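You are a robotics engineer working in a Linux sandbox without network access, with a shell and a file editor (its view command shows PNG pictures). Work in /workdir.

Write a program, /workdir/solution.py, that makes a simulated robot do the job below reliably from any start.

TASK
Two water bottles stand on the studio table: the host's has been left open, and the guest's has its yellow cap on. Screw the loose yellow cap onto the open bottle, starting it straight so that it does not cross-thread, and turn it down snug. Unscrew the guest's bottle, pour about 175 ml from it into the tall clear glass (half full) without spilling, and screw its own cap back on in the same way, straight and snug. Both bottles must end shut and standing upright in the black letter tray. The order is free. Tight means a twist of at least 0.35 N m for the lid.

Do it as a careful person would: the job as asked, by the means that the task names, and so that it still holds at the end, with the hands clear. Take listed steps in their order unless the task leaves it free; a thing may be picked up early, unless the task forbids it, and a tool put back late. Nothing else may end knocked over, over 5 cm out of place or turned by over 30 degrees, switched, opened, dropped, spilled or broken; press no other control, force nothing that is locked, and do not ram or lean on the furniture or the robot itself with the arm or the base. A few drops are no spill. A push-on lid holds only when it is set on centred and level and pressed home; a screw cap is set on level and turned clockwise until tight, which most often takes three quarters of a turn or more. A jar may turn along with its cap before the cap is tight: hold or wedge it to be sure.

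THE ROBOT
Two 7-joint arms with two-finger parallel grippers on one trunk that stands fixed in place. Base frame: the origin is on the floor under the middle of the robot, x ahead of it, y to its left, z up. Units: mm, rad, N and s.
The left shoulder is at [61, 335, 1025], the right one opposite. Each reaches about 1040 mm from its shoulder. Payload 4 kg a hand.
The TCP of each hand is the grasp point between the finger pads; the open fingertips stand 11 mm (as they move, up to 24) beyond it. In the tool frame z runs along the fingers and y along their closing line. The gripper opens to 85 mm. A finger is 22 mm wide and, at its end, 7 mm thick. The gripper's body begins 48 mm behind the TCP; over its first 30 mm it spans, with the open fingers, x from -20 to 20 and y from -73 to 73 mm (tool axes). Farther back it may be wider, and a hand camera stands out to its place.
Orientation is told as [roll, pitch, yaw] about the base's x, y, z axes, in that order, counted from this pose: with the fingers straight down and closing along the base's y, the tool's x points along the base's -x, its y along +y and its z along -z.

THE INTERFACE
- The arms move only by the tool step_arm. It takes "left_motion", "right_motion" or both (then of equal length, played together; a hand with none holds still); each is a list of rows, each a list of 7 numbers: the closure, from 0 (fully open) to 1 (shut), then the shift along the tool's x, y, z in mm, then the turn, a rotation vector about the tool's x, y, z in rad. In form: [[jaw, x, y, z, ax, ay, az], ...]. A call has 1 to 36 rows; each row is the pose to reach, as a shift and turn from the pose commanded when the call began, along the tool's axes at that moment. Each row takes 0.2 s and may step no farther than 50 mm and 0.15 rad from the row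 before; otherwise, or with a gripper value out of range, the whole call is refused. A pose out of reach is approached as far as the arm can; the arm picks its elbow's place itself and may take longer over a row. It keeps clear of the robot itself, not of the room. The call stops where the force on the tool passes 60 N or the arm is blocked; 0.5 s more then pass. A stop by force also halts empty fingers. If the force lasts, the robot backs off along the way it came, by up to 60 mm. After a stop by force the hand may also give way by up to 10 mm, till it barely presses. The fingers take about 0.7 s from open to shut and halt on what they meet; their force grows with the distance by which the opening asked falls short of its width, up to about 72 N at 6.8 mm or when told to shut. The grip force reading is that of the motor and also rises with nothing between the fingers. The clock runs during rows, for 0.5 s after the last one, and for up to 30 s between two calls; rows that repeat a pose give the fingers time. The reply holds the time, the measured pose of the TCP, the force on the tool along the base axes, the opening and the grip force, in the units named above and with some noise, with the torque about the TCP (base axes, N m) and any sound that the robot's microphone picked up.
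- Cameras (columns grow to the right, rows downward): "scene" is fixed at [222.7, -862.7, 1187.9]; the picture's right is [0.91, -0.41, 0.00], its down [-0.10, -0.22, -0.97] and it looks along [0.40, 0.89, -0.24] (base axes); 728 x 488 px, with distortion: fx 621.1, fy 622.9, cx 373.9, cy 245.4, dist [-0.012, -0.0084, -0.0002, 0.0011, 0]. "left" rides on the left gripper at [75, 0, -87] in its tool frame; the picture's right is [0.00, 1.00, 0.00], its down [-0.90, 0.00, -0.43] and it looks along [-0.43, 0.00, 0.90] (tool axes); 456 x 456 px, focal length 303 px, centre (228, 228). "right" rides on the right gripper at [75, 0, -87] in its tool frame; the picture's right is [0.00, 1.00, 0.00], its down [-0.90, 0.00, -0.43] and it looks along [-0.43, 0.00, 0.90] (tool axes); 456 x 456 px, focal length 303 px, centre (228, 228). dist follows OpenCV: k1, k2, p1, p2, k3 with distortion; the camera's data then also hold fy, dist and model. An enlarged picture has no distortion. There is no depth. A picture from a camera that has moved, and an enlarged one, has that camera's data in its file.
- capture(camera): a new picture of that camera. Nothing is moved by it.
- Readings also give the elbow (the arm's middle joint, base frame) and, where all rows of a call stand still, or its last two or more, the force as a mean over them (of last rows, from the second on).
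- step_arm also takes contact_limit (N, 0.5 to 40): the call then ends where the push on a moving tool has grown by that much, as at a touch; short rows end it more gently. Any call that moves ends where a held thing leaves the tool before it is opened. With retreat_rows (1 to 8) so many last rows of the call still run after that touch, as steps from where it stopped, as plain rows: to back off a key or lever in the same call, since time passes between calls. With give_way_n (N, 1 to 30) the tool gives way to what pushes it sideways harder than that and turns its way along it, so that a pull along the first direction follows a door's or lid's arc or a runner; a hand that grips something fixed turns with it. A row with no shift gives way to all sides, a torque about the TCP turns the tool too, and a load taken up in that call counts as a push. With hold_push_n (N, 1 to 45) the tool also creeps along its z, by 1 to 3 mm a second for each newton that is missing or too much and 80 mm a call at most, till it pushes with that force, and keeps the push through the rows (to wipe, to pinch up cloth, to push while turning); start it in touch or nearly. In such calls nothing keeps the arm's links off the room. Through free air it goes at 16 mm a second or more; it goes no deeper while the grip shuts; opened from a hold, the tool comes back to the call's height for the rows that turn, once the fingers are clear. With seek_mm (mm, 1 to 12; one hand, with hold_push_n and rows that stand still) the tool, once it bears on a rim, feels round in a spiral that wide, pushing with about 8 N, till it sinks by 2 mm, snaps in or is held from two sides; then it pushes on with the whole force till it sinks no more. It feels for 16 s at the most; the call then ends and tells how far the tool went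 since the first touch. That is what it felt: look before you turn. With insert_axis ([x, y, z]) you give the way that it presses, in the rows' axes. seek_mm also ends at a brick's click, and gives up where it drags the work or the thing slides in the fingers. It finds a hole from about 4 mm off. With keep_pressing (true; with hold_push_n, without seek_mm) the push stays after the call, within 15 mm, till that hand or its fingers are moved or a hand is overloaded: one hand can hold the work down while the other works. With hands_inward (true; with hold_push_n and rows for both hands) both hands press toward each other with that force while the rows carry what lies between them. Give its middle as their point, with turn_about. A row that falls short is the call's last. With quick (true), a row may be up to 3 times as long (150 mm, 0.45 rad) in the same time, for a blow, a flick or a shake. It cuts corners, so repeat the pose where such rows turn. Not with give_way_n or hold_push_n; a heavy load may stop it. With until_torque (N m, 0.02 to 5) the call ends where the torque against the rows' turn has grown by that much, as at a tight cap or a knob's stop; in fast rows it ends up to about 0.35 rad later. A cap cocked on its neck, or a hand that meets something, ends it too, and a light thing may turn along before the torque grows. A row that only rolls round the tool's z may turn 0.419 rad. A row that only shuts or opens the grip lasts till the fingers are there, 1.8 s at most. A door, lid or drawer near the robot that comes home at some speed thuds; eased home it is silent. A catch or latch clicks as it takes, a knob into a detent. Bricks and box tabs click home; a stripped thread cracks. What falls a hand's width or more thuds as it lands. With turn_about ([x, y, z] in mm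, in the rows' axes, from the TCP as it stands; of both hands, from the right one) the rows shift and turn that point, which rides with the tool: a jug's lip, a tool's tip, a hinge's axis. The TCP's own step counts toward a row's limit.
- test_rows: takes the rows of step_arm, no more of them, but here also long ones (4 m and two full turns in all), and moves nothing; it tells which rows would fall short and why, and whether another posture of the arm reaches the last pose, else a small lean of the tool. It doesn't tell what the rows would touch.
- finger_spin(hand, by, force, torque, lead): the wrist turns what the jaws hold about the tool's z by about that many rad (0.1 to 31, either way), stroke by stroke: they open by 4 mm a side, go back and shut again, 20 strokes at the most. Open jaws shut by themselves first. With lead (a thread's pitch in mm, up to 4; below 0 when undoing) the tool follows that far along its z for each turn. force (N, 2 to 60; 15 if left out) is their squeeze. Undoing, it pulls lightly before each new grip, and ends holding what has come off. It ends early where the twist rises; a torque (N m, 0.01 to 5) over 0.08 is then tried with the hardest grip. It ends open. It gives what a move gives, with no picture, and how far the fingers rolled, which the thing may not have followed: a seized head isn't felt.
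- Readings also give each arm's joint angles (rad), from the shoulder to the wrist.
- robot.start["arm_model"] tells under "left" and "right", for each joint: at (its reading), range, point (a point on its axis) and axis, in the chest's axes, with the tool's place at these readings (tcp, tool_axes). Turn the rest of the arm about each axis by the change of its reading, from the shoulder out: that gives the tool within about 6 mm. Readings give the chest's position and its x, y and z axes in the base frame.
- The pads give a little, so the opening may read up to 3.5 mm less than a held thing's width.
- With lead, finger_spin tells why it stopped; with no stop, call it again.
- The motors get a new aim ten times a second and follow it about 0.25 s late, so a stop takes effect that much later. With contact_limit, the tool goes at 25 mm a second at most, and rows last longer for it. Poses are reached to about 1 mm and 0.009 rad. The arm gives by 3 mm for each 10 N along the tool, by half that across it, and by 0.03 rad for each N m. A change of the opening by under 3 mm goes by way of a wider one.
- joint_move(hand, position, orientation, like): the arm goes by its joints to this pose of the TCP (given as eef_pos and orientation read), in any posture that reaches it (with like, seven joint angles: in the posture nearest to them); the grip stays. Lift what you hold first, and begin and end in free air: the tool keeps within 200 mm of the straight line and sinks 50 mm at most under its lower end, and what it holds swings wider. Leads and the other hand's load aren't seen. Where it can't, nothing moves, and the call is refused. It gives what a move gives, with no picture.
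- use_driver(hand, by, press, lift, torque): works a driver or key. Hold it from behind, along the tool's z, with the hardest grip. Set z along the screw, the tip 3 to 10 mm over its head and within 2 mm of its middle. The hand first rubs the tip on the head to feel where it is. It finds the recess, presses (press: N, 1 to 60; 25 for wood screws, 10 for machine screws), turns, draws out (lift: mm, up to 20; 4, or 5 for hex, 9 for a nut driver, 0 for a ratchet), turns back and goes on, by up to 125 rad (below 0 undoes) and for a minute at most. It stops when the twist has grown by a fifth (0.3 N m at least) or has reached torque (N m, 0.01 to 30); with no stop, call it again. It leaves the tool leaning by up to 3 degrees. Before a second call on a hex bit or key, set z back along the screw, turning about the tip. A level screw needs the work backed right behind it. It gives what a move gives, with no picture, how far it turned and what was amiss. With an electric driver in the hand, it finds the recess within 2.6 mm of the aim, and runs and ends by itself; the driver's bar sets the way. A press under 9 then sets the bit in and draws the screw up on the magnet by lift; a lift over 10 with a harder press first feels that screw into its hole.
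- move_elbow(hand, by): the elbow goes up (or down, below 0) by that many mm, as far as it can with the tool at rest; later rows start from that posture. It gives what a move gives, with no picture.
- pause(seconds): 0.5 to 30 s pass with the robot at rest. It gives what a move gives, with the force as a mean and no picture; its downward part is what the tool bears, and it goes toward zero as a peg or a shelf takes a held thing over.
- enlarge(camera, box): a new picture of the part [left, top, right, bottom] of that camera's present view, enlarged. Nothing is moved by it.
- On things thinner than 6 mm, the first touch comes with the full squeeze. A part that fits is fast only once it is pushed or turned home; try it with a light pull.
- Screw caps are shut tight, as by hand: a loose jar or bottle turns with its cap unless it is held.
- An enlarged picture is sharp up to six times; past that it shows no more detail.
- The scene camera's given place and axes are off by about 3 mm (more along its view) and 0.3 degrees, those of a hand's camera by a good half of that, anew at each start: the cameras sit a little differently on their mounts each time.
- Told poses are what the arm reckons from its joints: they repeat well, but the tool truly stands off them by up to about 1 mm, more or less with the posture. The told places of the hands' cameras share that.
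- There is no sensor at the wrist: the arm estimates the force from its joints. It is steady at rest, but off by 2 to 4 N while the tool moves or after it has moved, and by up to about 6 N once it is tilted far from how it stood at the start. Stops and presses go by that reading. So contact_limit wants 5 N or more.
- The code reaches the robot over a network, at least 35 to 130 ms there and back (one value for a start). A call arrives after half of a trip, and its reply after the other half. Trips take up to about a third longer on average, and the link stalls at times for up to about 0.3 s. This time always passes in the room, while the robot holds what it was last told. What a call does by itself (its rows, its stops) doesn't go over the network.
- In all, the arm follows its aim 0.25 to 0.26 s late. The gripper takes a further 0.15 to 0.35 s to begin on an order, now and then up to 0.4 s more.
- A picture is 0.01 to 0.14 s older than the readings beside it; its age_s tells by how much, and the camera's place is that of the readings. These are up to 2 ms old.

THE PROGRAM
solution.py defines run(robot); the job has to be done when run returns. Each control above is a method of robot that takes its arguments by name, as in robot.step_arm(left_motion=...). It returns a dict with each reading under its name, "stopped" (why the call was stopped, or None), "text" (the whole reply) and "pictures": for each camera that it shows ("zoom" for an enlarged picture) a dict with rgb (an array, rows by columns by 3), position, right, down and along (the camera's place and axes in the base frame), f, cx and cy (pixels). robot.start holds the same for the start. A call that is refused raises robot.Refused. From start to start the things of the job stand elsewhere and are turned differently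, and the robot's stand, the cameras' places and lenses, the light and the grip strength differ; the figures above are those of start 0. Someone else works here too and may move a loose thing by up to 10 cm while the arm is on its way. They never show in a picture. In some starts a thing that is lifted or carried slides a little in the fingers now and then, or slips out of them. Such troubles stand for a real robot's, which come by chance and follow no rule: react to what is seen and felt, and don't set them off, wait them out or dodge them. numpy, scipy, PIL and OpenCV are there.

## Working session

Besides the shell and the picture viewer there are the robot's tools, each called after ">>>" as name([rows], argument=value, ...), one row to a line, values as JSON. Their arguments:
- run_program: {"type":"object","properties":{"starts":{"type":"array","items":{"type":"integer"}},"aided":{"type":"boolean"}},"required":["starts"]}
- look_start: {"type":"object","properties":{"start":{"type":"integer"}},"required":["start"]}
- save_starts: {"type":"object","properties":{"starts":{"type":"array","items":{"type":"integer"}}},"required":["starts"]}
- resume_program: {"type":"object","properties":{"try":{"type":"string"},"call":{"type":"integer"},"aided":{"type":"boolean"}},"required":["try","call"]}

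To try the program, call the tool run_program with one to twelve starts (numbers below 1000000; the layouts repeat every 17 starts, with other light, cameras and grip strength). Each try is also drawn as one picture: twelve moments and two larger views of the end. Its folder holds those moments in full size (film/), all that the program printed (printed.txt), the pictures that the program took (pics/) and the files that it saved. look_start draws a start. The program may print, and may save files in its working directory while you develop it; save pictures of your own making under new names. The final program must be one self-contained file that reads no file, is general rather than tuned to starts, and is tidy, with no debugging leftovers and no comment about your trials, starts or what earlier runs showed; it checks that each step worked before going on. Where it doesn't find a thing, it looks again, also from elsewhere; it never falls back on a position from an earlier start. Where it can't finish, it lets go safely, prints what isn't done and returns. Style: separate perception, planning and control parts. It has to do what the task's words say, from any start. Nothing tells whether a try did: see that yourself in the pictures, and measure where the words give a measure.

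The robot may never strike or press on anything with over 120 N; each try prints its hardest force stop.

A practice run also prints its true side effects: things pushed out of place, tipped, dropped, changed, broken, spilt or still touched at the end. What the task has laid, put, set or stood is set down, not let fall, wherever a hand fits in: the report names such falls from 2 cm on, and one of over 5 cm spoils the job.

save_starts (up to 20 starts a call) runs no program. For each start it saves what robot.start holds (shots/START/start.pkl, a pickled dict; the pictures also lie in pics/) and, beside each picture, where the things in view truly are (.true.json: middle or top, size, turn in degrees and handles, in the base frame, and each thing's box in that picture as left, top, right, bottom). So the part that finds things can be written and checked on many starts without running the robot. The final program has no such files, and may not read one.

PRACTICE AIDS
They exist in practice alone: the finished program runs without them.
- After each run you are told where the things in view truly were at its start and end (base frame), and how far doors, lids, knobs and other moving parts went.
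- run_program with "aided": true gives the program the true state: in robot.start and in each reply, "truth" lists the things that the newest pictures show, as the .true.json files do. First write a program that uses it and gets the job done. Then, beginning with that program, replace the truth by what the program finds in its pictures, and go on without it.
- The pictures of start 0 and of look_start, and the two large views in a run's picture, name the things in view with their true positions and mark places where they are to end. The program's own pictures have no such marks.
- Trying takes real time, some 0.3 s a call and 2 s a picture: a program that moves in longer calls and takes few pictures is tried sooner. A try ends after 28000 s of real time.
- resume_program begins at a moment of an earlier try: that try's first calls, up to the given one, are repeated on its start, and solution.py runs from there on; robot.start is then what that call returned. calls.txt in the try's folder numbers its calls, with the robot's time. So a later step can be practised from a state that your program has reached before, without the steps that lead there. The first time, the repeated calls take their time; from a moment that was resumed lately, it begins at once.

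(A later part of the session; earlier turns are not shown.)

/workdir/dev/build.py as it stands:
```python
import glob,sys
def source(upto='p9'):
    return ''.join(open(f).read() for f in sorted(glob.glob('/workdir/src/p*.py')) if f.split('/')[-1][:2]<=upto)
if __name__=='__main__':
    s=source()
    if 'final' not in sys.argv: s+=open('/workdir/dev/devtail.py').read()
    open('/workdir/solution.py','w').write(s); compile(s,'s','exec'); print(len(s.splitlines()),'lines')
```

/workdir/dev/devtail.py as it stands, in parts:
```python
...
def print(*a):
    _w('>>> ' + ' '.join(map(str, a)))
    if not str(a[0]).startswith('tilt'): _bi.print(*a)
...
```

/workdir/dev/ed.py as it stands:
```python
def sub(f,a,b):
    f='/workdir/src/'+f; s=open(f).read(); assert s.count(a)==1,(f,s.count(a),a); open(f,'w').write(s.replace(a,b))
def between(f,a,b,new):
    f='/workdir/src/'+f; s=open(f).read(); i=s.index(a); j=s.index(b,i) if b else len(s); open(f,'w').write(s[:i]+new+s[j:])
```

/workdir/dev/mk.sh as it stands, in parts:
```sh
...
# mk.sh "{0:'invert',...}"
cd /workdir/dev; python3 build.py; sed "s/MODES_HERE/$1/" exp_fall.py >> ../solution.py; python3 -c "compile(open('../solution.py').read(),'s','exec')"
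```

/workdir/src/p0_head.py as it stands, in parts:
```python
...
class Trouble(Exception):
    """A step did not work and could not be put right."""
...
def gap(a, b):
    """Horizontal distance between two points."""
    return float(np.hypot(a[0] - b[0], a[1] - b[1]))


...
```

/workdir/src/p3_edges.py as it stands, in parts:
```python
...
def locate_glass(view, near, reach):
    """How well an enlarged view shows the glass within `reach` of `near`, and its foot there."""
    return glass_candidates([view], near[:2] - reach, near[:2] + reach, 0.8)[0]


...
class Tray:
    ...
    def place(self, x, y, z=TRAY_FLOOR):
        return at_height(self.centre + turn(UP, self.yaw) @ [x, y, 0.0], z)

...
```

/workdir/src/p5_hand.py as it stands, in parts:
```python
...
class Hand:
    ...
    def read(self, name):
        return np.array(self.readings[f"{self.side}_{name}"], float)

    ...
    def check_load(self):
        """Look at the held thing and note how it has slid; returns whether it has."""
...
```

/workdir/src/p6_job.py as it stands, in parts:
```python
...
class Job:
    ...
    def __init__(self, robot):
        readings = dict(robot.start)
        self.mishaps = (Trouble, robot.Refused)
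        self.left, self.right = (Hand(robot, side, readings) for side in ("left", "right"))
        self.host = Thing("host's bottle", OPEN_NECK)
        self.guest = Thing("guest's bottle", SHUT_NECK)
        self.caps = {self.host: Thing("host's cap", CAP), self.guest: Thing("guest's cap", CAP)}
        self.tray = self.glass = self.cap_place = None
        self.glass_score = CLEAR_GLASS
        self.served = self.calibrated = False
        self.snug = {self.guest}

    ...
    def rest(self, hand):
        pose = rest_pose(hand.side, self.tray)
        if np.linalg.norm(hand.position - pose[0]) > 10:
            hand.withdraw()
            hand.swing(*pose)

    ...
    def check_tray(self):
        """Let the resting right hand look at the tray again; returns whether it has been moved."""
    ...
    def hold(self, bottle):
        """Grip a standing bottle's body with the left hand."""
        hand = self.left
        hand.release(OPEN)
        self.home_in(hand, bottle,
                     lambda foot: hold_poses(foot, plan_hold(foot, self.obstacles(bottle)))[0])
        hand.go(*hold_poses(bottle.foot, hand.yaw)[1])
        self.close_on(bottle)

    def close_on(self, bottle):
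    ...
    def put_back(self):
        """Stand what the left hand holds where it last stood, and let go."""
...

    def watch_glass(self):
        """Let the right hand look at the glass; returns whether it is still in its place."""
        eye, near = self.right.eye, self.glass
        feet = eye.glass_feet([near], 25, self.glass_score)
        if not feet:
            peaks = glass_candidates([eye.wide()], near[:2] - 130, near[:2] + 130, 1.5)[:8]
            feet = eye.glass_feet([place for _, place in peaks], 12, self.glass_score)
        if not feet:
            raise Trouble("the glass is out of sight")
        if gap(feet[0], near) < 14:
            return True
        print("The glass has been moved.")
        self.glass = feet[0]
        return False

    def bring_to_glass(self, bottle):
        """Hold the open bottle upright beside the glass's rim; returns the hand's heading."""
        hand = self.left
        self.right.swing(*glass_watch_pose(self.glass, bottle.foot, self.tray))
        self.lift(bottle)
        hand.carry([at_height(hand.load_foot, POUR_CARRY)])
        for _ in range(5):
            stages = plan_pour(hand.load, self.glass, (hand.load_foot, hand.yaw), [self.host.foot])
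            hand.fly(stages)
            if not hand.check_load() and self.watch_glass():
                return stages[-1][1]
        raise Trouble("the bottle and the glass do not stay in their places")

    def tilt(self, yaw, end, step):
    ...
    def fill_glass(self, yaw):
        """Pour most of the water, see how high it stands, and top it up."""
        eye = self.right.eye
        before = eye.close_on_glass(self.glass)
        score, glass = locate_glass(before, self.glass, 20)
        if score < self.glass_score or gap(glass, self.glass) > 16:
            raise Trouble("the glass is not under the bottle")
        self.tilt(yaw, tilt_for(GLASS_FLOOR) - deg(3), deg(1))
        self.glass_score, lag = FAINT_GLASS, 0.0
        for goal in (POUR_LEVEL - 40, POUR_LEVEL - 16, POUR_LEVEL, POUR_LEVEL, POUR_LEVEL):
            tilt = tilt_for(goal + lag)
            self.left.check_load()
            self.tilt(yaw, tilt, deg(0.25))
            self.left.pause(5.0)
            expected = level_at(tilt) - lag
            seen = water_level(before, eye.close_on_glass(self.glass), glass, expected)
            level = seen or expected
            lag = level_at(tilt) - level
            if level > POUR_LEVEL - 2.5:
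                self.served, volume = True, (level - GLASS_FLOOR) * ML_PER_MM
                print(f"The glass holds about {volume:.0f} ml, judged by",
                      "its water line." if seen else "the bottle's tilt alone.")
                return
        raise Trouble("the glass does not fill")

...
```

```bash
cd /workdir/dev; ls ../src; cat mk.sh; cat > /tmp/e.py <<'EOF'
import sys,glob; sys.path.insert(0,'/workdir/dev')
from ed import *
f=[g for g in glob.glob('/workdir/src/p*.py') if 'def watch_glass' in open(g).read()][0].split('/')[-1]
sub(f,'self.tray = self.glass = self.cap_place = None','self.tray = self.glass = self.glass_from_afar = self.cap_place = None')
sub(f,'''        """Let the right hand look at the glass; returns whether it is still in its place."""
''','''        """Let the right hand make sure that the glass is still where the left hand saw it.

        A look from afar is too rough to pour by, but it repeats well: if it agrees with the last
        one, the glass has stood still since before the left hand measured it anew.
        """
''')
sub(f,'''        if gap(feet[0], near) < 14:
            return True
        print("The glass has been moved.")
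        self.glass = feet[0]
        return False
''','''        last, self.glass_from_afar = self.glass_from_afar, feet[0]
        if gap(feet[0], near) > 14 and (last is None or gap(feet[0], last) > 8):
            self.glass = feet[0]
            raise Trouble("the glass may have been moved")
''')
sub(f,'''            if not hand.check_load() and self.watch_glass():
                return stages[-1][1]
        raise Trouble("the bottle and the glass do not stay in their places")
''','''            if not hand.check_load():
                self.watch_glass()
                return stages[-1][1]
        raise Trouble(f"the {bottle.name} keeps sliding in the left hand")
''')
sub(f,'''        score, glass = locate_glass(before, self.glass, 20)
        if score < self.glass_score or gap(glass, self.glass) > 16:
''','''        score, glass = locate_glass(before, self.glass_from_afar, 20)
        if score < self.glass_score or gap(glass, self.glass_from_afar) > 10:
''')
sub(f,'''        hand = self.left
        if hand.load:
            return
        self.rest(self.right)
        self.check_tray()
''','''        hand = self.left
        if hand.load and np.linalg.norm(hand.load_foot - bottle.foot) < 15:
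            return
        self.rest(self.right)
        self.put_back()
        self.check_tray()
''')
EOF
python3 /tmp/e.py; diff -r ../old/src_027 ../src; cat exp_*.py | grep -n "watch" | head
```

```text
p0_head.py
p1_view.py
p2_yellow.py
p3_edges.py
p4_plan.py
p5_hand.py
p6_job.py
#!/bin/bash
# mk.sh "{0:'invert',...}"
cd /workdir/dev; python3 build.py; sed "s/MODES_HERE/$1/" exp_fall.py >> ../solution.py; python3 -c "compile(open('../solution.py').read(),'s','exec')"
diff -r ../old/src_027/p6_job.py ../src/p6_job.py
21c21
<         self.tray = self.glass = self.cap_place = None
---
>         self.tray = self.glass = self.glass_from_afar = self.cap_place = None
234c234
<         if hand.load:
---
>         if hand.load and np.linalg.norm(hand.load_foot - bottle.foot) < 15:
236a237
>         self.put_back()
504c505,509
<         """Let the right hand look at the glass; returns whether it is still in its place."""
---
>         """Let the right hand make sure that the glass is still where the left hand saw it.
> 
>         A look from afar is too rough to pour by, but it repeats well: if it agrees with the last
>         one, the glass has stood still since before the left hand measured it anew.
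>         """
512,516c517,520
<         if gap(feet[0], near) < 14:
<             return True
<         print("The glass has been moved.")
<         self.glass = feet[0]
<         return False
---
>         last, self.glass_from_afar = self.glass_from_afar, feet[0]
>         if gap(feet[0], near) > 14 and (last is None or gap(feet[0], last) > 8):
>             self.glass = feet[0]
>             raise Trouble("the glass may have been moved")
527c531,532
<             if not hand.check_load() and self.watch_glass():
---
>             if not hand.check_load():
>                 self.watch_glass()
529c534
<         raise Trouble("the bottle and the glass do not stay in their places")
---
>         raise Trouble(f"the {bottle.name} keeps sliding in the left hand")
543,544c548,549
<         score, glass = locate_glass(before, self.glass, 20)
<         if score < self.glass_score or gap(glass, self.glass) > 16:
---
>         score, glass = locate_glass(before, self.glass_from_afar, 20)
>         if score < self.glass_score or gap(glass, self.glass_from_afar) > 10:
47:    if mode == 'watch': _after(Job, 'tilt', 3, lambda j: _drop(j.right))
```

```bash
cd /workdir/dev; cat exp_fall.py; cat devtail.py
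```

```text
_KEYS = {0:446.5,1:429.3,2:353.0,3:436.3,4:413.5,5:439.4,6:367.9,7:350.5,8:435.8,9:419.2,10:445.9,11:405.7,12:342.1,13:455.1,14:437.6,15:432.8,16:355.3}
_MODES = MODES_HERE
_real_run = _run
def _after(cls, name, n, act, cond=lambda *a: True):
    f = getattr(cls, name); c = [0]
    def w(self, *a, **k):
        r = f(self, *a, **k)
        if cond(self, *a):
            c[0] += 1
            if c[0] == n: print('INJECT after', name); act(self)
        return r
    setattr(cls, name, w)
def _before(cls, name, n, act, cond=lambda *a: True):
    f = getattr(cls, name); c = [0]
    def w(self, *a, **k):
        if cond(self, *a):
            c[0] += 1
            if c[0] == n: print('INJECT before', name); act(self)
        return f(self, *a, **k)
    setattr(cls, name, w)
def _drop(hand, jaw=0.3):
    hand.robot.step_arm(**{hand.side + '_motion': [[jaw, 0, 0, 0, 0, 0, 0]] * 3})
    hand.robot.pause(seconds=1.5)
    hand.play([(hand.position, hand.frame)] * 3)
def _in(name): return name in [f.name for f in _tb.extract_stack()]
def _run(robot):
    s = min(_KEYS, key=lambda k: abs(_KEYS[k] - robot.start['left_eef_pos'][0])); mode = _MODES.get(s, "none"); print('MODE', s, mode)
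    R = lambda h, *a: h.side == 'right'
    if mode in ('invert', 'edge'):
        def flip(job):
            cap = job.caps[job.host]; job.come_over(job.right, cap)
            if mode == 'edge':
                place, yaw = plan_turn_over(job.cap_place, job.tray, job.obstacles()); h = job.right
                h.move_cap(cap, place, yaw); place = cap.foot
                lying, raised, pressed = (quarter_turn(place + z * UP, yaw, False) for z in (6.5, 32, CAP_RADIUS - 7))
                h.go(lying[0][0] + 4 * UP, lying[0][1]); h.creep(*lying[0]); h.set_jaw(ON_CAP); h.go(*raised[0]); h.follow(raised[1:]); h.feel(*pressed[-1]); h.set_jaw(LOOSE_ON_CAP); h.release(ROUND_CAP)
                h.go(h.position + 60 * UP); h.go(h.position + 60 * UP, top_frame(yaw))
            else: job.right.move_cap(cap, *plan_turn_over(job.cap_place, job.tray, job.obstacles())); job.right.roll_over(cap.foot)
            job.right.withdraw(); cap.lost = True; raise Trouble('injected')
        _before(Job, 'pick_cap', 1, flip)
    if mode == 'hover': _before(Hand, 'check_load', 1, _drop, lambda h: _in('seat_cap'))
    if mode == 'hover2': _before(Hand, 'check_load', 3, _drop, lambda h: _in('seat_cap'))
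    if mode == 'high': _after(Hand, 'swing', 1, _drop, lambda h, *a: _in('seat_cap'))
    if mode == 'off': _after(Hand, 'feel', 1, _drop, lambda h, *a: _in('unscrew') and not _in('creep'))
    if mode == 'offhigh': _after(Hand, 'withdraw', 1, _drop, lambda h, *a: _in('unscrew'))
    if mode == 'watch': _after(Job, 'tilt', 3, lambda j: _drop(j.right))
    if mode == 'beside':
        def act(h): h.go(h.position + [-45, -25, -80]); _drop(h)
        _after(Hand, 'swing', 1, act, lambda h, *a: _in('seat_cap'))
    if mode == 'moved':
        def act(j):
            j.host.foot = j.host.foot + [-60, -70, 0]; j.caps[j.host].foot = j.caps[j.host].foot + [20, -90, 0]
            j.guest.foot = j.guest.foot + [80, 40, 0]; j.glass = j.glass + [-70, 60, 0]; j.tray = Tray(j.tray.centre + [30, 60, 0], j.tray.yaw + 0.1)
        _after(Job, 'survey', 1, act)
    if mode == 'glass':
        def act(j): j.glass = j.glass + [60, 60, 0]
        _before(Job, 'bring_to_glass', 1, act)
    if mode == 'late':
        def act(d):
            def f(j):
                t = [j.host, j.caps[j.host], j.guest][d]; t.foot = t.foot + [[-30, -70, 0], [10, -70, 0], [-60, 30, 0]][d]
            return f
        _after(Job, 'home_in', 1, act(0), lambda j, h, t, *a: t is j.host)
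        _after(Job, 'home_in', 1, act(1), lambda j, h, t, *a: t is j.caps[j.host])
        _after(Job, 'home_in', 1, act(2), lambda j, h, t, *a: t is j.guest)
    if mode == 'bottle': _after(Job, 'lift', 1, lambda j: _drop(j.left, 0.1))
    if mode == 'bycap': _after(Job, 'lift', 2, lambda j: _drop(j.left, 0.1))
    if mode in ('far', 'farleft'):
        def put(job):
            h = job.right; p = job.tray.place(60, 20) if mode == 'far' else job.tray.place(0, 40)
            f = top_frame(bearing(SHOULDERS['right'], p) - 1.2); h.swing(*overhead('right', p, f))
            if mode == 'far': h.go(p + 60 * UP, f)
            else: h.go(p + [0, 0, 110], f); h.go(job.tray.place(60, 125) + 75 * UP, turn(heading(bearing(SHOULDERS['right'], p) - np.pi / 2), 0.5) @ f)
            _drop(h)
        _before(Job, 'seat_cap', 1, put)
    if mode == 'swing':
        def act(j): h = j.right; h.go((h.position + at_height(j.host.foot, SAFE_HEIGHT)) / 2); _drop(h)
        _before(Job, 'seat_cap', 1, act)
    _real_run(robot)


# ======== DEV LOGGING (not part of the final program) ========
import time as _time, sys as _sys, traceback as _tb, builtins as _bi
_log = open('log.txt', 'w'); _T0 = _time.time(); _N = [0]
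def _w(s): _log.write(s + '\n'); _log.flush()
def print(*a):
    _w('>>> ' + ' '.join(map(str, a)))
    if not str(a[0]).startswith('tilt'): _bi.print(*a)
def _f(v, n=1): return '[' + ' '.join(f'{x:.{n}f}' for x in np.ravel(v)) + ']'
def _who():
    return '/'.join(f.name for f in _tb.extract_stack()[:-2] if f.name not in ('run', 'call', 'play', 'follow', 'wrapped', '<module>', '<lambda>', 'places') and 'solution' in f.filename)[-60:]
class _Spy:
    def __init__(s, r): s._r = r; s.start = r.start; s.Refused = r.Refused; s.T = {}
    def __getattr__(s, name):
        def wrapped(**k):
            _N[0] += 1; t = _time.time()
            try: r = getattr(s._r, name)(**k)
            except s.Refused as e: _w(f'{_N[0]} {_who()} {name} REFUSED {e} {str(k)[:200]}'); raise
            o = f'{_N[0]} {_who()} {name}'
            if 'time' in r:
                h = k.get('hand') or ('left' if 'left_motion' in k else 'right' if 'right_motion' in k else None)
                for h in ([h] if h else ['left', 'right']):
                    o += f" {h[0].upper()} p{_f(r[h+'_eef_pos'])} F{_f(r[h+'_ft_force'],0)} Mz{r[h+'_moment'][2]:.2f} w{r[h+'_grip_width']} g{r[h+'_grip_force']:.0f}"
                    if name != 'pause': o += f" q{_f(r[h+'_joint angles'])}"
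                o += f" t{r['time']:.0f}/{_time.time()-_T0:.0f}"
                if r['stopped']: o += ' STOP ' + r['stopped'][:150]
                ex = {a: b for a, b in r.items() if 'joints allow' not in a and not a.startswith(('left_', 'right_', 'chest', 'stopped')) and a not in ('text', 'time', 'truth', 'pictures')}
                if ex: o += f' EXTRA {ex}'
            _w(o)
            for t in r.get('truth', []):
                if t['name'] in ('water bottle', 'lid', 'tall glass', 'letter tray'):
                    key = (t['name'], tuple(t['centre']), t['tilt'])
                    if key not in s.T: s.T[key] = 1; _w(f"      TRUE {t['name']} {t['centre']} tilt {t['tilt']} yaw {t['yaw']}")
            return r
        return wrapped
def _trace(name, fmt):
    f = globals()[name]
    def wrapped(*a, **k):
        r = f(*a, **k); _w(f'      {name} ' + fmt(r, *a)); return r
    globals()[name] = wrapped
_trace("fit_yellow", lambda r, v, sh, foot, *a: f"{len(sh)} {_f(r[0])} d{_f(r[0]-foot)} sup {r[1]:.2f}")
_trace('glass_candidates', lambda r, *a: ' '.join(f'{s:.2f}{_f(p[:2],0)}' for s, p in r[:3]))
_trace('locate_tray', lambda r, *a: f'{_f(r.centre)} {np.degrees(r.yaw):.1f}' if r else 'None')
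_trace('cheapest', lambda r, o, what: f'{what}: {r}'.replace('\n', ''))
np.set_printoptions(precision=2, suppress=True, linewidth=200)
_run = run
def run(robot):
    try: _run(_Spy(robot))
    except Exception: _w(_tb.format_exc()); _bi.print(_tb.format_exc()[-400:])
    _w(f'END wall {_time.time()-_T0:.0f}')
_trace("fit_held", lambda r, v, sh, foot, *a: f"{len(sh)} " + (f"d{_f(r-foot)}" if r is not None else "None"))
```

```bash
cd /workdir/dev; ./mk.sh "{13:'glass',6:'glass',7:'moved',8:'bottle',9:'hover2'}"
```

```text
1948 lines
```

>>> run_program(starts=[4009,404,397,398,399,400], aided=true)

```text
start 4009: the program ran to its end; ended at 628 s after 347 calls; force stops 0; side effects: none; picture: runs/028_start4009/film.png
truly, at the start (base frame, mm): water bottle middle [597.0, -369.0, 856.0], turned -9.0 degrees; letter tray middle [498.0, -112.0, 782.0], turned 13.0 degrees; water bottle middle [506.0, 152.0, 856.0], turned -91.0 degrees; tall glass middle [459.0, 442.0, 825.0], turned 129.0 degrees; lid middle [506.0, 152.0, 960.0], turned -91.0 degrees
truly, at the end (base frame, mm): water bottle middle [572.0, -201.0, 860.0], turned 0.0 degrees; letter tray middle [499.0, -112.0, 782.0], turned 13.0 degrees; water bottle middle [494.0, -45.0, 860.0], turned -90.0 degrees; tall glass middle [459.0, 442.0, 825.0], turned 129.0 degrees; lid middle [572.0, -201.0, 964.0], turned -114.0 degrees; lid middle [494.0, -45.0, 964.0], turned -54.0 degrees
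truly, parts that move: dial turns from 0 (shut) to 355 (open) degrees: 0 at the start, 0 to 0 on the way, 0 at the end; host boom swivel turns from 0 (shut) to 40 (open) degrees: -0 at the start, -0 to -0 on the way, -0 at the end; host boom arm turns from 0 (shut) to 45 (open) degrees: -0 at the start, -0 to -0 on the way, -0 at the end; guest boom swivel turns from 0 (shut) to 40 (open) degrees: -0 at the start, -0 to -0 on the way, -0 at the end; guest mute button slides from 0 (shut) to 2 (open) mm: -0 at the start, -0 to -0 on the way, -0 at the end; guest gain knob turns from 0 (shut) to 270 (open) degrees: 135 at the start, 135 to 135 on the way, 135 at the end
MODE 6 glass
The host's bottle is shut: 271 degrees, 0.58 N m.
INJECT before bring_to_glass
Trouble: the glass may have been moved.
The glass holds about 174 ml, judged by its water line.
The guest's cap has slid by 14.0 mm.
The guest's bottle is shut: 257 degrees, 0.55 N m.
The job is done.

start 404: the program ran to its end; ended at 571 s after 327 calls; force stops 0; side effects: none; picture: runs/028_start404/film.png
truly, at the start (base frame, mm): water bottle middle [533.0, -377.0, 856.0], turned 102.0 degrees; letter tray middle [520.0, -100.0, 782.0], turned 0.0 degrees; water bottle middle [612.0, 142.0, 856.0], turned 81.0 degrees; tall glass middle [474.0, 277.0, 825.0], turned 75.0 degrees; lid middle [612.0, 142.0, 960.0], turned 81.0 degrees
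truly, at the end (base frame, mm): water bottle middle [565.0, -202.0, 860.0], turned 111.0 degrees; letter tray middle [520.0, -101.0, 782.0], turned 0.0 degrees; water bottle middle [516.0, -58.0, 860.0], turned 81.0 degrees; tall glass middle [474.0, 277.0, 825.0], turned 75.0 degrees; lid middle [565.0, -202.0, 964.0], turned -147.0 degrees; lid middle [516.0, -58.0, 964.0], turned 118.0 degrees
truly, parts that move: dial turns from 0 (shut) to 355 (open) degrees: 0 at the start, 0 to 0 on the way, 0 at the end; host boom swivel turns from 0 (shut) to 40 (open) degrees: -0 at the start, -0 to -0 on the way, -0 at the end; guest boom swivel turns from 0 (shut) to 40 (open) degrees: -0 at the start, -0 to -0 on the way, -0 at the end; host boom arm turns from 0 (shut) to 45 (open) degrees: -0 at the start, -0 to -0 on the way, -0 at the end; guest fader slides from 0 (shut) to 60 (open) mm: 60 at the start, 60 to 60 on the way, 60 at the end; guest mute button slides from 0 (shut) to 2 (open) mm: -0 at the start, -0 to -0 on the way, -0 at the end; guest gain knob turns from 0 (shut) to 270 (open) degrees: 135 at the start, 135 to 135 on the way, 135 at the end; guest boom arm turns from 0 (shut) to 45 (open) degrees: -0 at the start, -0 to -0 on the way, -0 at the end
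MODE 6 glass
The host's bottle is shut: 273 degrees, 0.81 N m.
INJECT before bring_to_glass
Trouble: the glass may have been moved.
The glass holds about 182 ml, judged by its water line.
The guest's cap has slid by 5.3 mm.
The guest's cap has slid by 0.9 mm.
The guest's bottle is shut: 269 degrees, 0.57 N m.
The job is done.

start 397: the program ran to its end; ended at 486 s after 283 calls; force stops 0; side effects: none; picture: runs/028_start397/film.png
truly, at the start (base frame, mm): water bottle middle [591.0, -337.0, 856.0], turned -105.0 degrees; letter tray middle [520.0, -50.0, 782.0], turned 0.0 degrees; water bottle middle [637.0, 196.0, 856.0], turned -14.0 degrees; tall glass middle [476.0, 216.0, 825.0], turned 24.0 degrees; lid middle [637.0, 196.0, 960.0], turned -14.0 degrees
truly, at the end (base frame, mm): water bottle middle [570.0, -148.0, 860.0], turned -90.0 degrees; letter tray middle [520.0, -50.0, 782.0], turned 0.0 degrees; water bottle middle [470.0, -50.0, 860.0], turned -14.0 degrees; tall glass middle [476.0, 216.0, 825.0], turned 24.0 degrees; lid middle [470.0, -50.0, 964.0], turned 23.0 degrees; lid middle [570.0, -148.0, 964.0], turned 162.0 degrees
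truly, parts that move: guest boom swivel turns from 0 (shut) to 40 (open) degrees: -0 at the start, -0 to -0 on the way, -0 at the end; host boom swivel turns from 0 (shut) to 40 (open) degrees: -0 at the start, -0 to -0 on the way, -0 at the end; guest fader slides from 0 (shut) to 60 (open) mm: 60 at the start, 60 to 60 on the way, 60 at the end; guest mute button slides from 0 (shut) to 2 (open) mm: -0 at the start, -0 to -0 on the way, -0 at the end; guest gain knob turns from 0 (shut) to 270 (open) degrees: 135 at the start, 135 to 135 on the way, 135 at the end; host boom arm turns from 0 (shut) to 45 (open) degrees: -0 at the start, -0 to -0 on the way, -0 at the end; guest boom arm turns from 0 (shut) to 45 (open) degrees: -0 at the start, -0 to -0 on the way, -0 at the end; dial turns from 0 (shut) to 355 (open) degrees: 0 at the start, 0 to 0 on the way, 0 at the end
MODE 16 none
The host's bottle is shut: 271 degrees, 0.60 N m.
The glass holds about 185 ml, judged by its water line.
The guest's cap has slid by 2.5 mm.
The guest's bottle is shut: 258 degrees, 0.51 N m.
The job is done.

start 398: the program ran to its end; ended at 1494 s after 696 calls; force stops 0; side effects: none; picture: runs/028_start398/film.png
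truly, at the start (base frame, mm): water bottle middle [639.0, -307.0, 856.0], turned -177.0 degrees; letter tray middle [540.0, 50.0, 782.0], turned -5.0 degrees; water bottle middle [660.0, 288.0, 856.0], turned 96.0 degrees; tall glass middle [507.0, 399.0, 825.0], turned -76.0 degrees; lid middle [660.0, 288.0, 960.0], turned 96.0 degrees; guest boom swivel middle [754.0, 171.0, 847.0], turned to -0.0 degrees (shut 0.0, open 40.0)
truly, at the end (base frame, mm): water bottle middle [581.0, -52.0, 860.0], turned 169.0 degrees; letter tray middle [541.0, 50.0, 782.0], turned -5.0 degrees; water bottle middle [505.0, 76.0, 860.0], turned 99.0 degrees; tall glass middle [507.0, 399.0, 825.0], turned -76.0 degrees
truly, parts that move: guest boom swivel turns from 0 (shut) to 40 (open) degrees: -0 at the start, -0 to -0 on the way, -0 at the end; dial turns from 0 (shut) to 355 (open) degrees: 0 at the start, 0 to 0 on the way, 0 at the end; host boom swivel turns from 0 (shut) to 40 (open) degrees: -0 at the start, -0 to -0 on the way, -0 at the end; host boom arm turns from 0 (shut) to 45 (open) degrees: -0 at the start, -0 to -0 on the way, -0 at the end; guest gain knob turns from 0 (shut) to 270 (open) degrees: 135 at the start, 135 to 135 on the way, 135 at the end; host gain knob turns from 0 (shut) to 270 (open) degrees: 135 at the start, 135 to 135 on the way, 135 at the end; guest boom arm turns from 0 (shut) to 45 (open) degrees: -0 at the start, -0 to -0 on the way, -0 at the end
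MODE 9 hover2
The host's bottle is shut: 271 degrees, 0.61 N m.
The glass holds about 181 ml, judged by its water line.
INJECT before check_load
Trouble: the guest's cap slipped out of the right hand.
Trouble: no way to work on the bottle in the tray.
Trouble: no way to work on the bottle in the tray.
Trouble: no way to work on the bottle in the tray.
Trouble: no way to work on the bottle in the tray.
Trouble: no way to work on the bottle in the tray.
Trouble: no way to work on the bottle in the tray.
Trouble: no way to work on the bottle in the tray.
Trouble: no way to work on the bottle in the tray.
Trouble: no way to work on the bottle in the tray.
Not done: the guest's bottle has not been shut snug.

start 399: the program ran to its end; ended at 563 s after 322 calls; force stops 0; side effects: none; picture: runs/028_start399/film.png
truly, at the start (base frame, mm): water bottle middle [571.0, -360.0, 856.0], turned -159.0 degrees; letter tray middle [520.0, -50.0, 782.0], turned 0.0 degrees; water bottle middle [611.0, 234.0, 856.0], turned 161.0 degrees; tall glass middle [593.0, 439.0, 825.0], turned 179.0 degrees; lid middle [611.0, 234.0, 960.0], turned 161.0 degrees
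truly, at the end (base frame, mm): water bottle middle [570.0, -152.0, 860.0], turned -140.0 degrees; letter tray middle [520.0, -50.0, 782.0], turned 0.0 degrees; water bottle middle [524.0, 32.0, 860.0], turned 154.0 degrees; tall glass middle [593.0, 439.0, 825.0], turned 179.0 degrees; lid middle [570.0, -152.0, 964.0], turned 122.0 degrees
truly, parts that move: dial turns from 0 (shut) to 355 (open) degrees: 0 at the start, 0 to 0 on the way, 0 at the end; host boom swivel turns from 0 (shut) to 40 (open) degrees: -0 at the start, -0 to -0 on the way, -0 at the end; guest fader slides from 0 (shut) to 60 (open) mm: 60 at the start, 60 to 60 on the way, 60 at the end; guest mute button slides from 0 (shut) to 2 (open) mm: -0 at the start, -0 to -0 on the way, -0 at the end; guest gain knob turns from 0 (shut) to 270 (open) degrees: 135 at the start, 135 to 135 on the way, 135 at the end; host boom arm turns from 0 (shut) to 45 (open) degrees: -0 at the start, -0 to -0 on the way, -0 at the end; guest boom swivel turns from 0 (shut) to 40 (open) degrees: -0 at the start, -0 to -0 on the way, -0 at the end; guest boom arm turns from 0 (shut) to 45 (open) degrees: -0 at the start, -0 to -0 on the way, -0 at the end
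MODE 2 none
The host's bottle is shut: 267 degrees, 0.55 N m.
The guest's bottle has slid by 27.4 mm.
Trouble: the guest's bottle is sliding out of the left hand.
The guest's bottle has slid by 10.0 mm.
The glass holds about 182 ml, judged by its water line.
The guest's bottle has slid by 6.8 mm.
The guest's bottle is shut: 258 degrees, 0.67 N m.
The job is done.

start 400: the program ran to its end; ended at 494 s after 278 calls; force stops 0; side effects: none; picture: runs/028_start400/film.png
truly, at the start (base frame, mm): water bottle middle [601.0, -321.0, 856.0], turned -114.0 degrees; letter tray middle [570.0, 0.0, 782.0], turned 0.0 degrees; water bottle middle [573.0, 272.0, 856.0], turned 62.0 degrees; tall glass middle [563.0, 483.0, 825.0], turned 24.0 degrees; lid middle [573.0, 272.0, 960.0], turned 62.0 degrees
truly, at the end (base frame, mm): water bottle middle [594.0, -101.0, 860.0], turned -121.0 degrees; letter tray middle [570.0, 0.0, 782.0], turned 0.0 degrees; water bottle middle [519.0, 54.0, 860.0], turned 64.0 degrees; tall glass middle [563.0, 483.0, 825.0], turned 24.0 degrees
truly, parts that move: dial turns from 0 (shut) to 355 (open) degrees: 0 at the start, 0 to 0 on the way, 0 at the end; host boom swivel turns from 0 (shut) to 40 (open) degrees: -0 at the start, -0 to -0 on the way, -0 at the end; guest fader slides from 0 (shut) to 60 (open) mm: 60 at the start, 60 to 60 on the way, 60 at the end; host fader slides from 0 (shut) to 60 (open) mm: 60 at the start, 60 to 60 on the way, 60 at the end; music fader slides from 0 (shut) to 60 (open) mm: 0 at the start, 0 to 0 on the way, 0 at the end; guest mute button slides from 0 (shut) to 2 (open) mm: -0 at the start, -0 to -0 on the way, -0 at the end; guest gain knob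 turns from 0 (shut) to 270 (open) degrees: 135 at the start, 135 to 135 on the way, 135 at the end; guest boom swivel turns from 0 (shut) to 40 (open) degrees: -0 at the start, -0 to -0 on the way, -0 at the end
MODE 12 none
The host's cap has slid by 2.8 mm.
The host's bottle is shut: 272 degrees, 0.63 N m.
The guest's bottle has slid by 4.6 mm.
The glass holds about 177 ml, judged by its water line.
The guest's bottle has slid by 5.1 mm.
The guest's bottle is shut: 263 degrees, 0.57 N m.
The job is done.
```

```bash
cd /workdir; n=$(grep -n "INJECT" runs/028_start398/log.txt | cut -d: -f1); sed -n "$n,+95p" runs/028_start398/log.txt | cut -c1-210 | grep -v "fit_yellow"; grep -n "glass_cand\|Trouble\|INJECT" runs/028_start4009/log.txt | tail -12 | cut -c1-200
```

```text
>>> INJECT before check_load
246 _run/persist/cap_guest/shut/seat_cap/w/_drop step_arm R p[493.6 76.1 1052.0] F[-0 0 0] Mz0.00 w59.9 g0 q[0.7 0.7 -0.0 0.8 -0.0 1.7 2.6] t444/1605 EXTRA {'heard': 'thud'}
      TRUE lid [504.0, 24.0, 760.0] tilt 180 yaw 1.0
247 _run/persist/cap_guest/shut/seat_cap/w/_drop pause L p[494.1 76.8 869.2] F[-1 5 -2] Mz0.01 w76.7 g0 R p[493.6 76.1 1052.0] F[-0 0 1] Mz-0.01 w59.9 g0 t446/1608
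248 _run/persist/cap_guest/shut/seat_cap/w/_drop step_arm R p[493.6 76.1 1052.0] F[0 0 0] Mz-0.06 w23.2 g0 q[0.7 0.7 -0.0 0.8 -0.0 1.7 2.6] t448/1610
249 _run/persist/cap_guest/shut/seat_cap/w/_drop/confirm_loss pause L p[494.1 76.8 869.2] F[-2 5 -2] Mz0.02 w76.7 g0 R p[493.6 76.1 1052.0] F[0 -0 1] Mz-0.05 w23.2 g0 t449/1613
>>> Trouble: the guest's cap slipped out of the right hand.
250 _run/persist/recover/withdraw/release/set_jaw step_arm R p[493.6 76.1 1052.0] F[1 -0 0] Mz-0.03 w40.0 g0 q[0.7 0.7 -0.0 0.8 -0.0 1.7 2.6] t450/1615
251 _run/persist/recover/withdraw/go step_arm R p[493.7 76.1 1100.3] F[0 -0 -0] Mz-0.04 w40.0 g0 q[0.7 0.8 -0.0 0.5 0.0 1.8 2.6] t451/1616
252 _run/persist/recover/rest/swing/try_swing joint_move R p[319.3 -300.4 1290.1] F[-0 -1 -1] Mz0.06 w40.0 g0 q[-0.7 -0.2 0.0 1.5 -0.7 1.9 1.5] t456/1623
253 _run/persist/recover/put_back/withdraw/release/set_jaw step_arm L p[494.1 76.8 869.3] F[-2 4 -2] Mz0.04 w84.8 g0 q[-0.3 1.0 -0.2 2.2 1.3 -1.2 0.1] t457/1624
254 _run/persist/recover/put_back/withdraw/go step_arm L p[468.1 148.2 869.3] F[-0 2 -1] Mz-0.11 w84.8 g0 q[-0.5 1.0 -0.2 2.2 1.5 -1.2 0.1] t458/1626
255 _run/persist/recover/put_back/withdraw/go step_arm L p[468.5 147.8 1099.9] F[-2 1 -3] Mz0.11 w84.8 g0 q[-0.5 0.4 -0.2 2.2 1.7 -1.3 -0.6] t461/1630
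256 /persist/cap_guest/shut/open_up/hold_in_tray/check_tray/wide capture
      locate_tray [535.0 50.0 750.0] -4.5
257 pen_up/hold_in_tray/find_glass/look_at_glass/swing/try_swing joint_move L p[435.6 397.2 1120.0] F[1 3 -0] Mz-0.12 w84.8 g0 q[-0.3 -0.3 0.0 2.0 -0.3 0.8 0.5] t469/1643
258 glass/glass_feet/<genexpr>/close_on_glass/close/settle/pause pause L p[435.5 397.3 1120.1] F[1 3 -0] Mz-0.11 w84.8 g0 R p[320.0 -299.9 1290.2] F[0 -1 -1] Mz0.03 w40.0 g0 t470/1645
259 _at_glass/glass_feet/<genexpr>/close_on_glass/close/enlarged enlarge
      glass_candidates 0.55[509 401] 0.17[480 450] 0.12[497 343]
      cheapest hold the bottle: -1.2217304763960306
260 guest/shut/open_up/hold_in_tray/hold/home_in/swing/try_swing joint_move L p[467.7 148.7 1100.0] F[1 2 -4] Mz-0.16 w84.8 g0 q[-0.3 0.3 -0.0 2.2 1.7 -1.4 -0.6] t478/1658
261 in_tray/hold/home_in/spot/measure/measure/close/settle/pause pause L p[467.7 148.7 1099.9] F[0 2 -4] Mz-0.07 w84.8 g0 R p[320.0 -299.9 1290.2] F[-2 -0 -0] Mz-0.07 w40.0 g0 t480/1660
262 old_in_tray/hold/home_in/spot/measure/measure/close/enlarged enlarge
263 _run/persist/cap_guest/shut/open_up/hold_in_tray/hold/go step_arm L p[468.7 147.5 893.3] F[-1 4 -2] Mz0.04 w84.8 g0 q[-0.3 0.9 -0.0 2.3 1.5 -1.3 0.1] t482/1666
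264 old_in_tray/hold/close_on/measure/measure/close/settle/pause pause L p[468.7 147.5 894.0] F[-1 4 -2] Mz0.08 w84.8 g0 R p[320.0 -299.9 1290.2] F[-1 0 -2] Mz-0.12 w40.0 g0 t483/1667
265 up/hold_in_tray/hold/close_on/measure/measure/close/enlarged enlarge
266 cap_guest/shut/open_up/hold_in_tray/hold/close_on/creep/feel step_arm L p[493.9 76.3 869.2] F[-2 2 -2] Mz0.14 w84.8 g0 q[-0.2 1.0 -0.1 2.2 1.3 -1.3 0.1] t487/1674
267 p_guest/shut/open_up/hold_in_tray/hold/close_on/take/set_jaw step_arm L p[493.7 76.5 869.4] F[-2 2 -1] Mz0.13 w61.6 g60 q[-0.2 1.0 -0.1 2.2 1.3 -1.3 0.1] t488/1676
268 cap_guest/shut/open_up/hold_in_tray/hold/close_on/take/pause pause L p[493.7 76.5 869.4] F[-2 2 -1] Mz0.12 w61.6 g60 R p[320.0 -300.0 1290.2] F[-2 -0 -0] Mz-0.13 w40.0 g0 t490/1678
269 y/hold/close_on/learn_load/sight_load/close_in_hand/enlarged enlarge
      fit_held 2 d[0.2 -1.2 -1.8]
270 run/persist/cap_guest/shut/open_up/fetch_cap/release/set_jaw step_arm R p[319.9 -300.0 1290.2] F[-2 -1 -0] Mz-0.10 w49.1 g0 q[-0.7 -0.2 0.0 1.5 -0.7 1.9 1.5] t491/1684
271 run/persist/cap_guest/shut/open_up/fetch_cap/swing/try_swing joint_move R p[494.1 77.0 1052.4] F[1 -0 0] Mz0.08 w49.1 g0 q[0.8 0.7 0.0 0.8 -0.0 1.6 -2.6] t504/1716
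272 run/persist/cap_guest/shut/open_up/fetch_cap/release/set_jaw step_arm L p[493.9 76.6 869.4] F[-3 4 -0] Mz0.43 w76.7 g0 q[-0.2 1.0 -0.1 2.2 1.3 -1.3 0.1] t505/1720
      TRUE water bottle [494.0, 78.0, 860.0] tilt 0 yaw 96.0
273 _guest/shut/open_up/fetch_cap/sees_cap_on/close/settle/pause pause L p[493.9 76.6 869.4] F[-4 4 0] Mz0.45 w76.7 g0 R p[494.2 76.9 1052.6] F[1 -0 0] Mz0.04 w49.1 g0 t506/1721
274 /cap_guest/shut/open_up/fetch_cap/sees_cap_on/close/enlarged enlarge
275 _up/fetch_cap/measure_neck/sight_neck/measure/close/enlarged enlarge
276 _run/persist/cap_guest/shut/open_up/fetch_cap/take/set_jaw step_arm L p[493.8 76.6 869.4] F[-4 4 0] Mz0.43 w61.6 g60 q[-0.2 1.0 -0.1 2.2 1.3 -1.3 0.1] t508/1727
277 _run/persist/cap_guest/shut/open_up/fetch_cap/take/pause pause L p[493.8 76.6 869.4] F[-4 4 -0] Mz0.43 w61.6 g60 R p[494.2 77.0 1052.6] F[1 -1 -0] Mz0.05 w49.1 g0 t509/1729
278 _run/persist/cap_guest/shut/open_up/fetch_cap/withdraw/go step_arm R p[494.1 76.9 1100.5] F[-1 -1 -1] Mz-0.04 w49.1 g0 q[0.8 0.8 0.1 0.6 -0.0 1.8 -2.6] t510/1732
279 /open_up/fetch_cap/pick_cap/retrieve/put_back/feel_down/feel step_arm L p[493.8 76.6 869.4] F[-4 4 -1] Mz0.47 w61.6 g60 q[-0.2 1.0 -0.1 2.2 1.3 -1.3 0.1] t512/1735 STOP stopped in row 3 (left hand): the for
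280 /open_up/fetch_cap/pick_cap/retrieve/put_back/feel_down/feel step_arm L p[493.8 76.6 869.4] F[-3 4 -1] Mz0.38 w61.6 g60 q[-0.2 1.0 -0.1 2.2 1.3 -1.3 0.1] t513/1738 STOP stopped in row 5 (left hand): the for
281 tch_cap/pick_cap/retrieve/put_back/feel_down/release/set_jaw step_arm L p[493.8 76.6 869.5] F[-3 4 -1] Mz0.41 w84.8 g0 q[-0.2 1.0 -0.1 2.2 1.3 -1.3 0.1] t514/1740
282 hut/open_up/fetch_cap/pick_cap/retrieve/put_back/withdraw/go step_arm L p[468.0 148.4 869.7] F[1 3 -4] Mz-0.18 w84.8 g0 q[-0.4 1.0 -0.0 2.2 1.5 -1.3 0.1] t516/1742
283 hut/open_up/fetch_cap/pick_cap/retrieve/put_back/withdraw/go step_arm L p[468.1 147.8 1099.8] F[-1 3 -2] Mz-0.11 w84.8 g0 q[-0.4 0.3 -0.0 2.2 1.7 -1.4 -0.6] t518/1745
284 hut/open_up/fetch_cap/pick_cap/retrieve/rest/swing/try_swing joint_move L p[330.3 520.4 1229.7] F[2 2 -1] Mz-0.05 w84.8 g0 q[-1.0 -0.2 0.1 1.6 -0.5 1.4 1.1] t529/1758
285 hut/open_up/fetch_cap/pick_cap/retrieve/rest/swing/try_swing joint_move R p[319.9 -299.9 1289.9] F[-1 -0 -0] Mz-0.03 w49.1 g0 q[-0.7 -0.2 0.0 1.5 -0.7 1.9 1.5] t541/1776
286 /retrieve/spot/measure/measure_fallen_cap/close/settle/pause pause L p[330.3 520.3 1229.6] F[0 2 1] Mz-0.03 w84.8 g0 R p[319.9 -300.0 1289.9] F[-2 -1 -0] Mz-0.14 w49.1 g0 t542/1778
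287 _cap/retrieve/spot/measure/measure_fallen_cap/close/enlarged enlarge
288 cap_guest/shut/open_up/fetch_cap/pick_cap/retrieve/spot/wide capture
289 eve/spot/<genexpr>/measure/measure_fallen_cap/close/enlarged enlarge
      cheapest hold the bottle: -1.2217304763960306
290 cap/pick_cap/retrieve/make_room/hold/home_in/swing/try_swing joint_move L p[467.4 148.3 1099.7] F[-0 2 -2] Mz0.09 w84.8 g0 q[-0.3 0.3 -0.0 2.2 1.7 -1.4 -0.6] t554/1800
291 ke_room/hold/home_in/spot/measure/measure/close/settle/pause pause L p[467.5 148.3 1099.7] F[-1 2 -2] Mz0.11 w84.8 g0 R p[319.9 -300.0 1289.9] F[-1 -1 -0] Mz-0.07 w49.1 g0 t555/1802
292 e/make_room/hold/home_in/spot/measure/measure/close/enlarged enlarge
293 t/shut/open_up/fetch_cap/pick_cap/retrieve/make_room/hold/go step_arm L p[468.7 145.9 894.2] F[-2 4 -1] Mz0.25 w84.8 g0 q[-0.3 0.9 -0.0 2.3 1.5 -1.3 0.1] t558/1807
294 e/make_room/hold/close_on/measure/measure/close/settle/pause pause L p[468.8 146.0 894.6] F[-2 4 -2] Mz0.31 w84.8 g0 R p[319.9 -300.0 1289.9] F[-1 -0 0] Mz-0.07 w49.1 g0 t559/1808
295 rieve/make_room/hold/close_on/measure/measure/close/enlarged enlarge
296 tch_cap/pick_cap/retrieve/make_room/hold/close_on/creep/feel step_arm L p[494.3 77.1 868.6] F[-2 3 -1] Mz0.27 w84.8 g0 q[-0.2 1.0 -0.1 2.2 1.3 -1.3 0.1] t563/1816
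297 h_cap/pick_cap/retrieve/make_room/hold/close_on/take/set_jaw step_arm L p[494.1 77.3 868.8] F[-2 3 -1] Mz0.27 w61.6 g60 q[-0.2 1.0 -0.1 2.2 1.3 -1.3 0.1] t564/1819
298 tch_cap/pick_cap/retrieve/make_room/hold/close_on/take/pause pause L p[494.2 77.4 868.8] F[-2 3 -1] Mz0.27 w61.6 g60 R p[319.9 -300.0 1289.9] F[-1 1 -1] Mz-0.03 w49.1 g0 t566/1821
299 m/hold/close_on/learn_load/sight_load/close_in_hand/enlarged enlarge
      fit_held 2 d[0.1 -1.4 -1.8]
300 hut/open_up/fetch_cap/pick_cap/retrieve/make_room/lift/carry step_arm L p[494.8 76.6 899.5] F[-1 4 -6] Mz0.05 w61.6 g60 q[-0.2 0.9 -0.1 2.2 1.3 -1.3 0.0] t567/1826
      TRUE water bottle [495.0, 77.0, 892.0] tilt 0 yaw 96.0
301 ake_room/lift/w/check_load/sight_load/close_in_hand/enlarged enlarge
      TRUE water bottle [495.0, 77.0, 891.0] tilt 0 yaw 96.0
      fit_held 2 d[0.0 -0.0 0.0]
>>> Trouble: no way to work on the bottle in the tray.
302 _run/persist/recover/put_back/feel_down/feel step_arm L p[495.0 76.6 868.7] F[-0 4 -5] Mz0.05 w61.6 g60 q[-0.2 1.0 -0.1 2.2 1.3 -1.3 0.1] t571/1836 STOP stopped in row 14 (left hand): the force on the tool 
331:      glass_candidates 0.57[461 434] 0.09[447 482] 0.09[511 464]
333:      glass_candidates 0.24[529 433] 0.10[578 458] 0.07[580 429]
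335:      glass_candidates 0.39[525 498] 0.14[529 457] 0.07[507 547]
337:      glass_candidates 0.17[588 416] 0.09[591 373] 0.05[545 364]
339:      glass_candidates 0.16[534 336] 0.16[530 380] 0.12[586 311]
341:      glass_candidates 0.19[448 526] 0.13[442 562] 0.09[398 480]
343:      glass_candidates 0.17[471 340] 0.16[462 415] 0.13[470 375]
345:      glass_candidates 0.16[633 461] 0.08[674 462] 0.07[581 499]
346:>>> Trouble: the glass may have been moved.
370:      glass_candidates 0.68[458 443] 0.17[517 450] 0.13[432 490]
417:      glass_candidates 0.61[460 433] 0.23[516 496] 0.20[457 485]
423:      glass_candidates 0.56[460 433] 0.16[457 483] 0.13[515 481]
```

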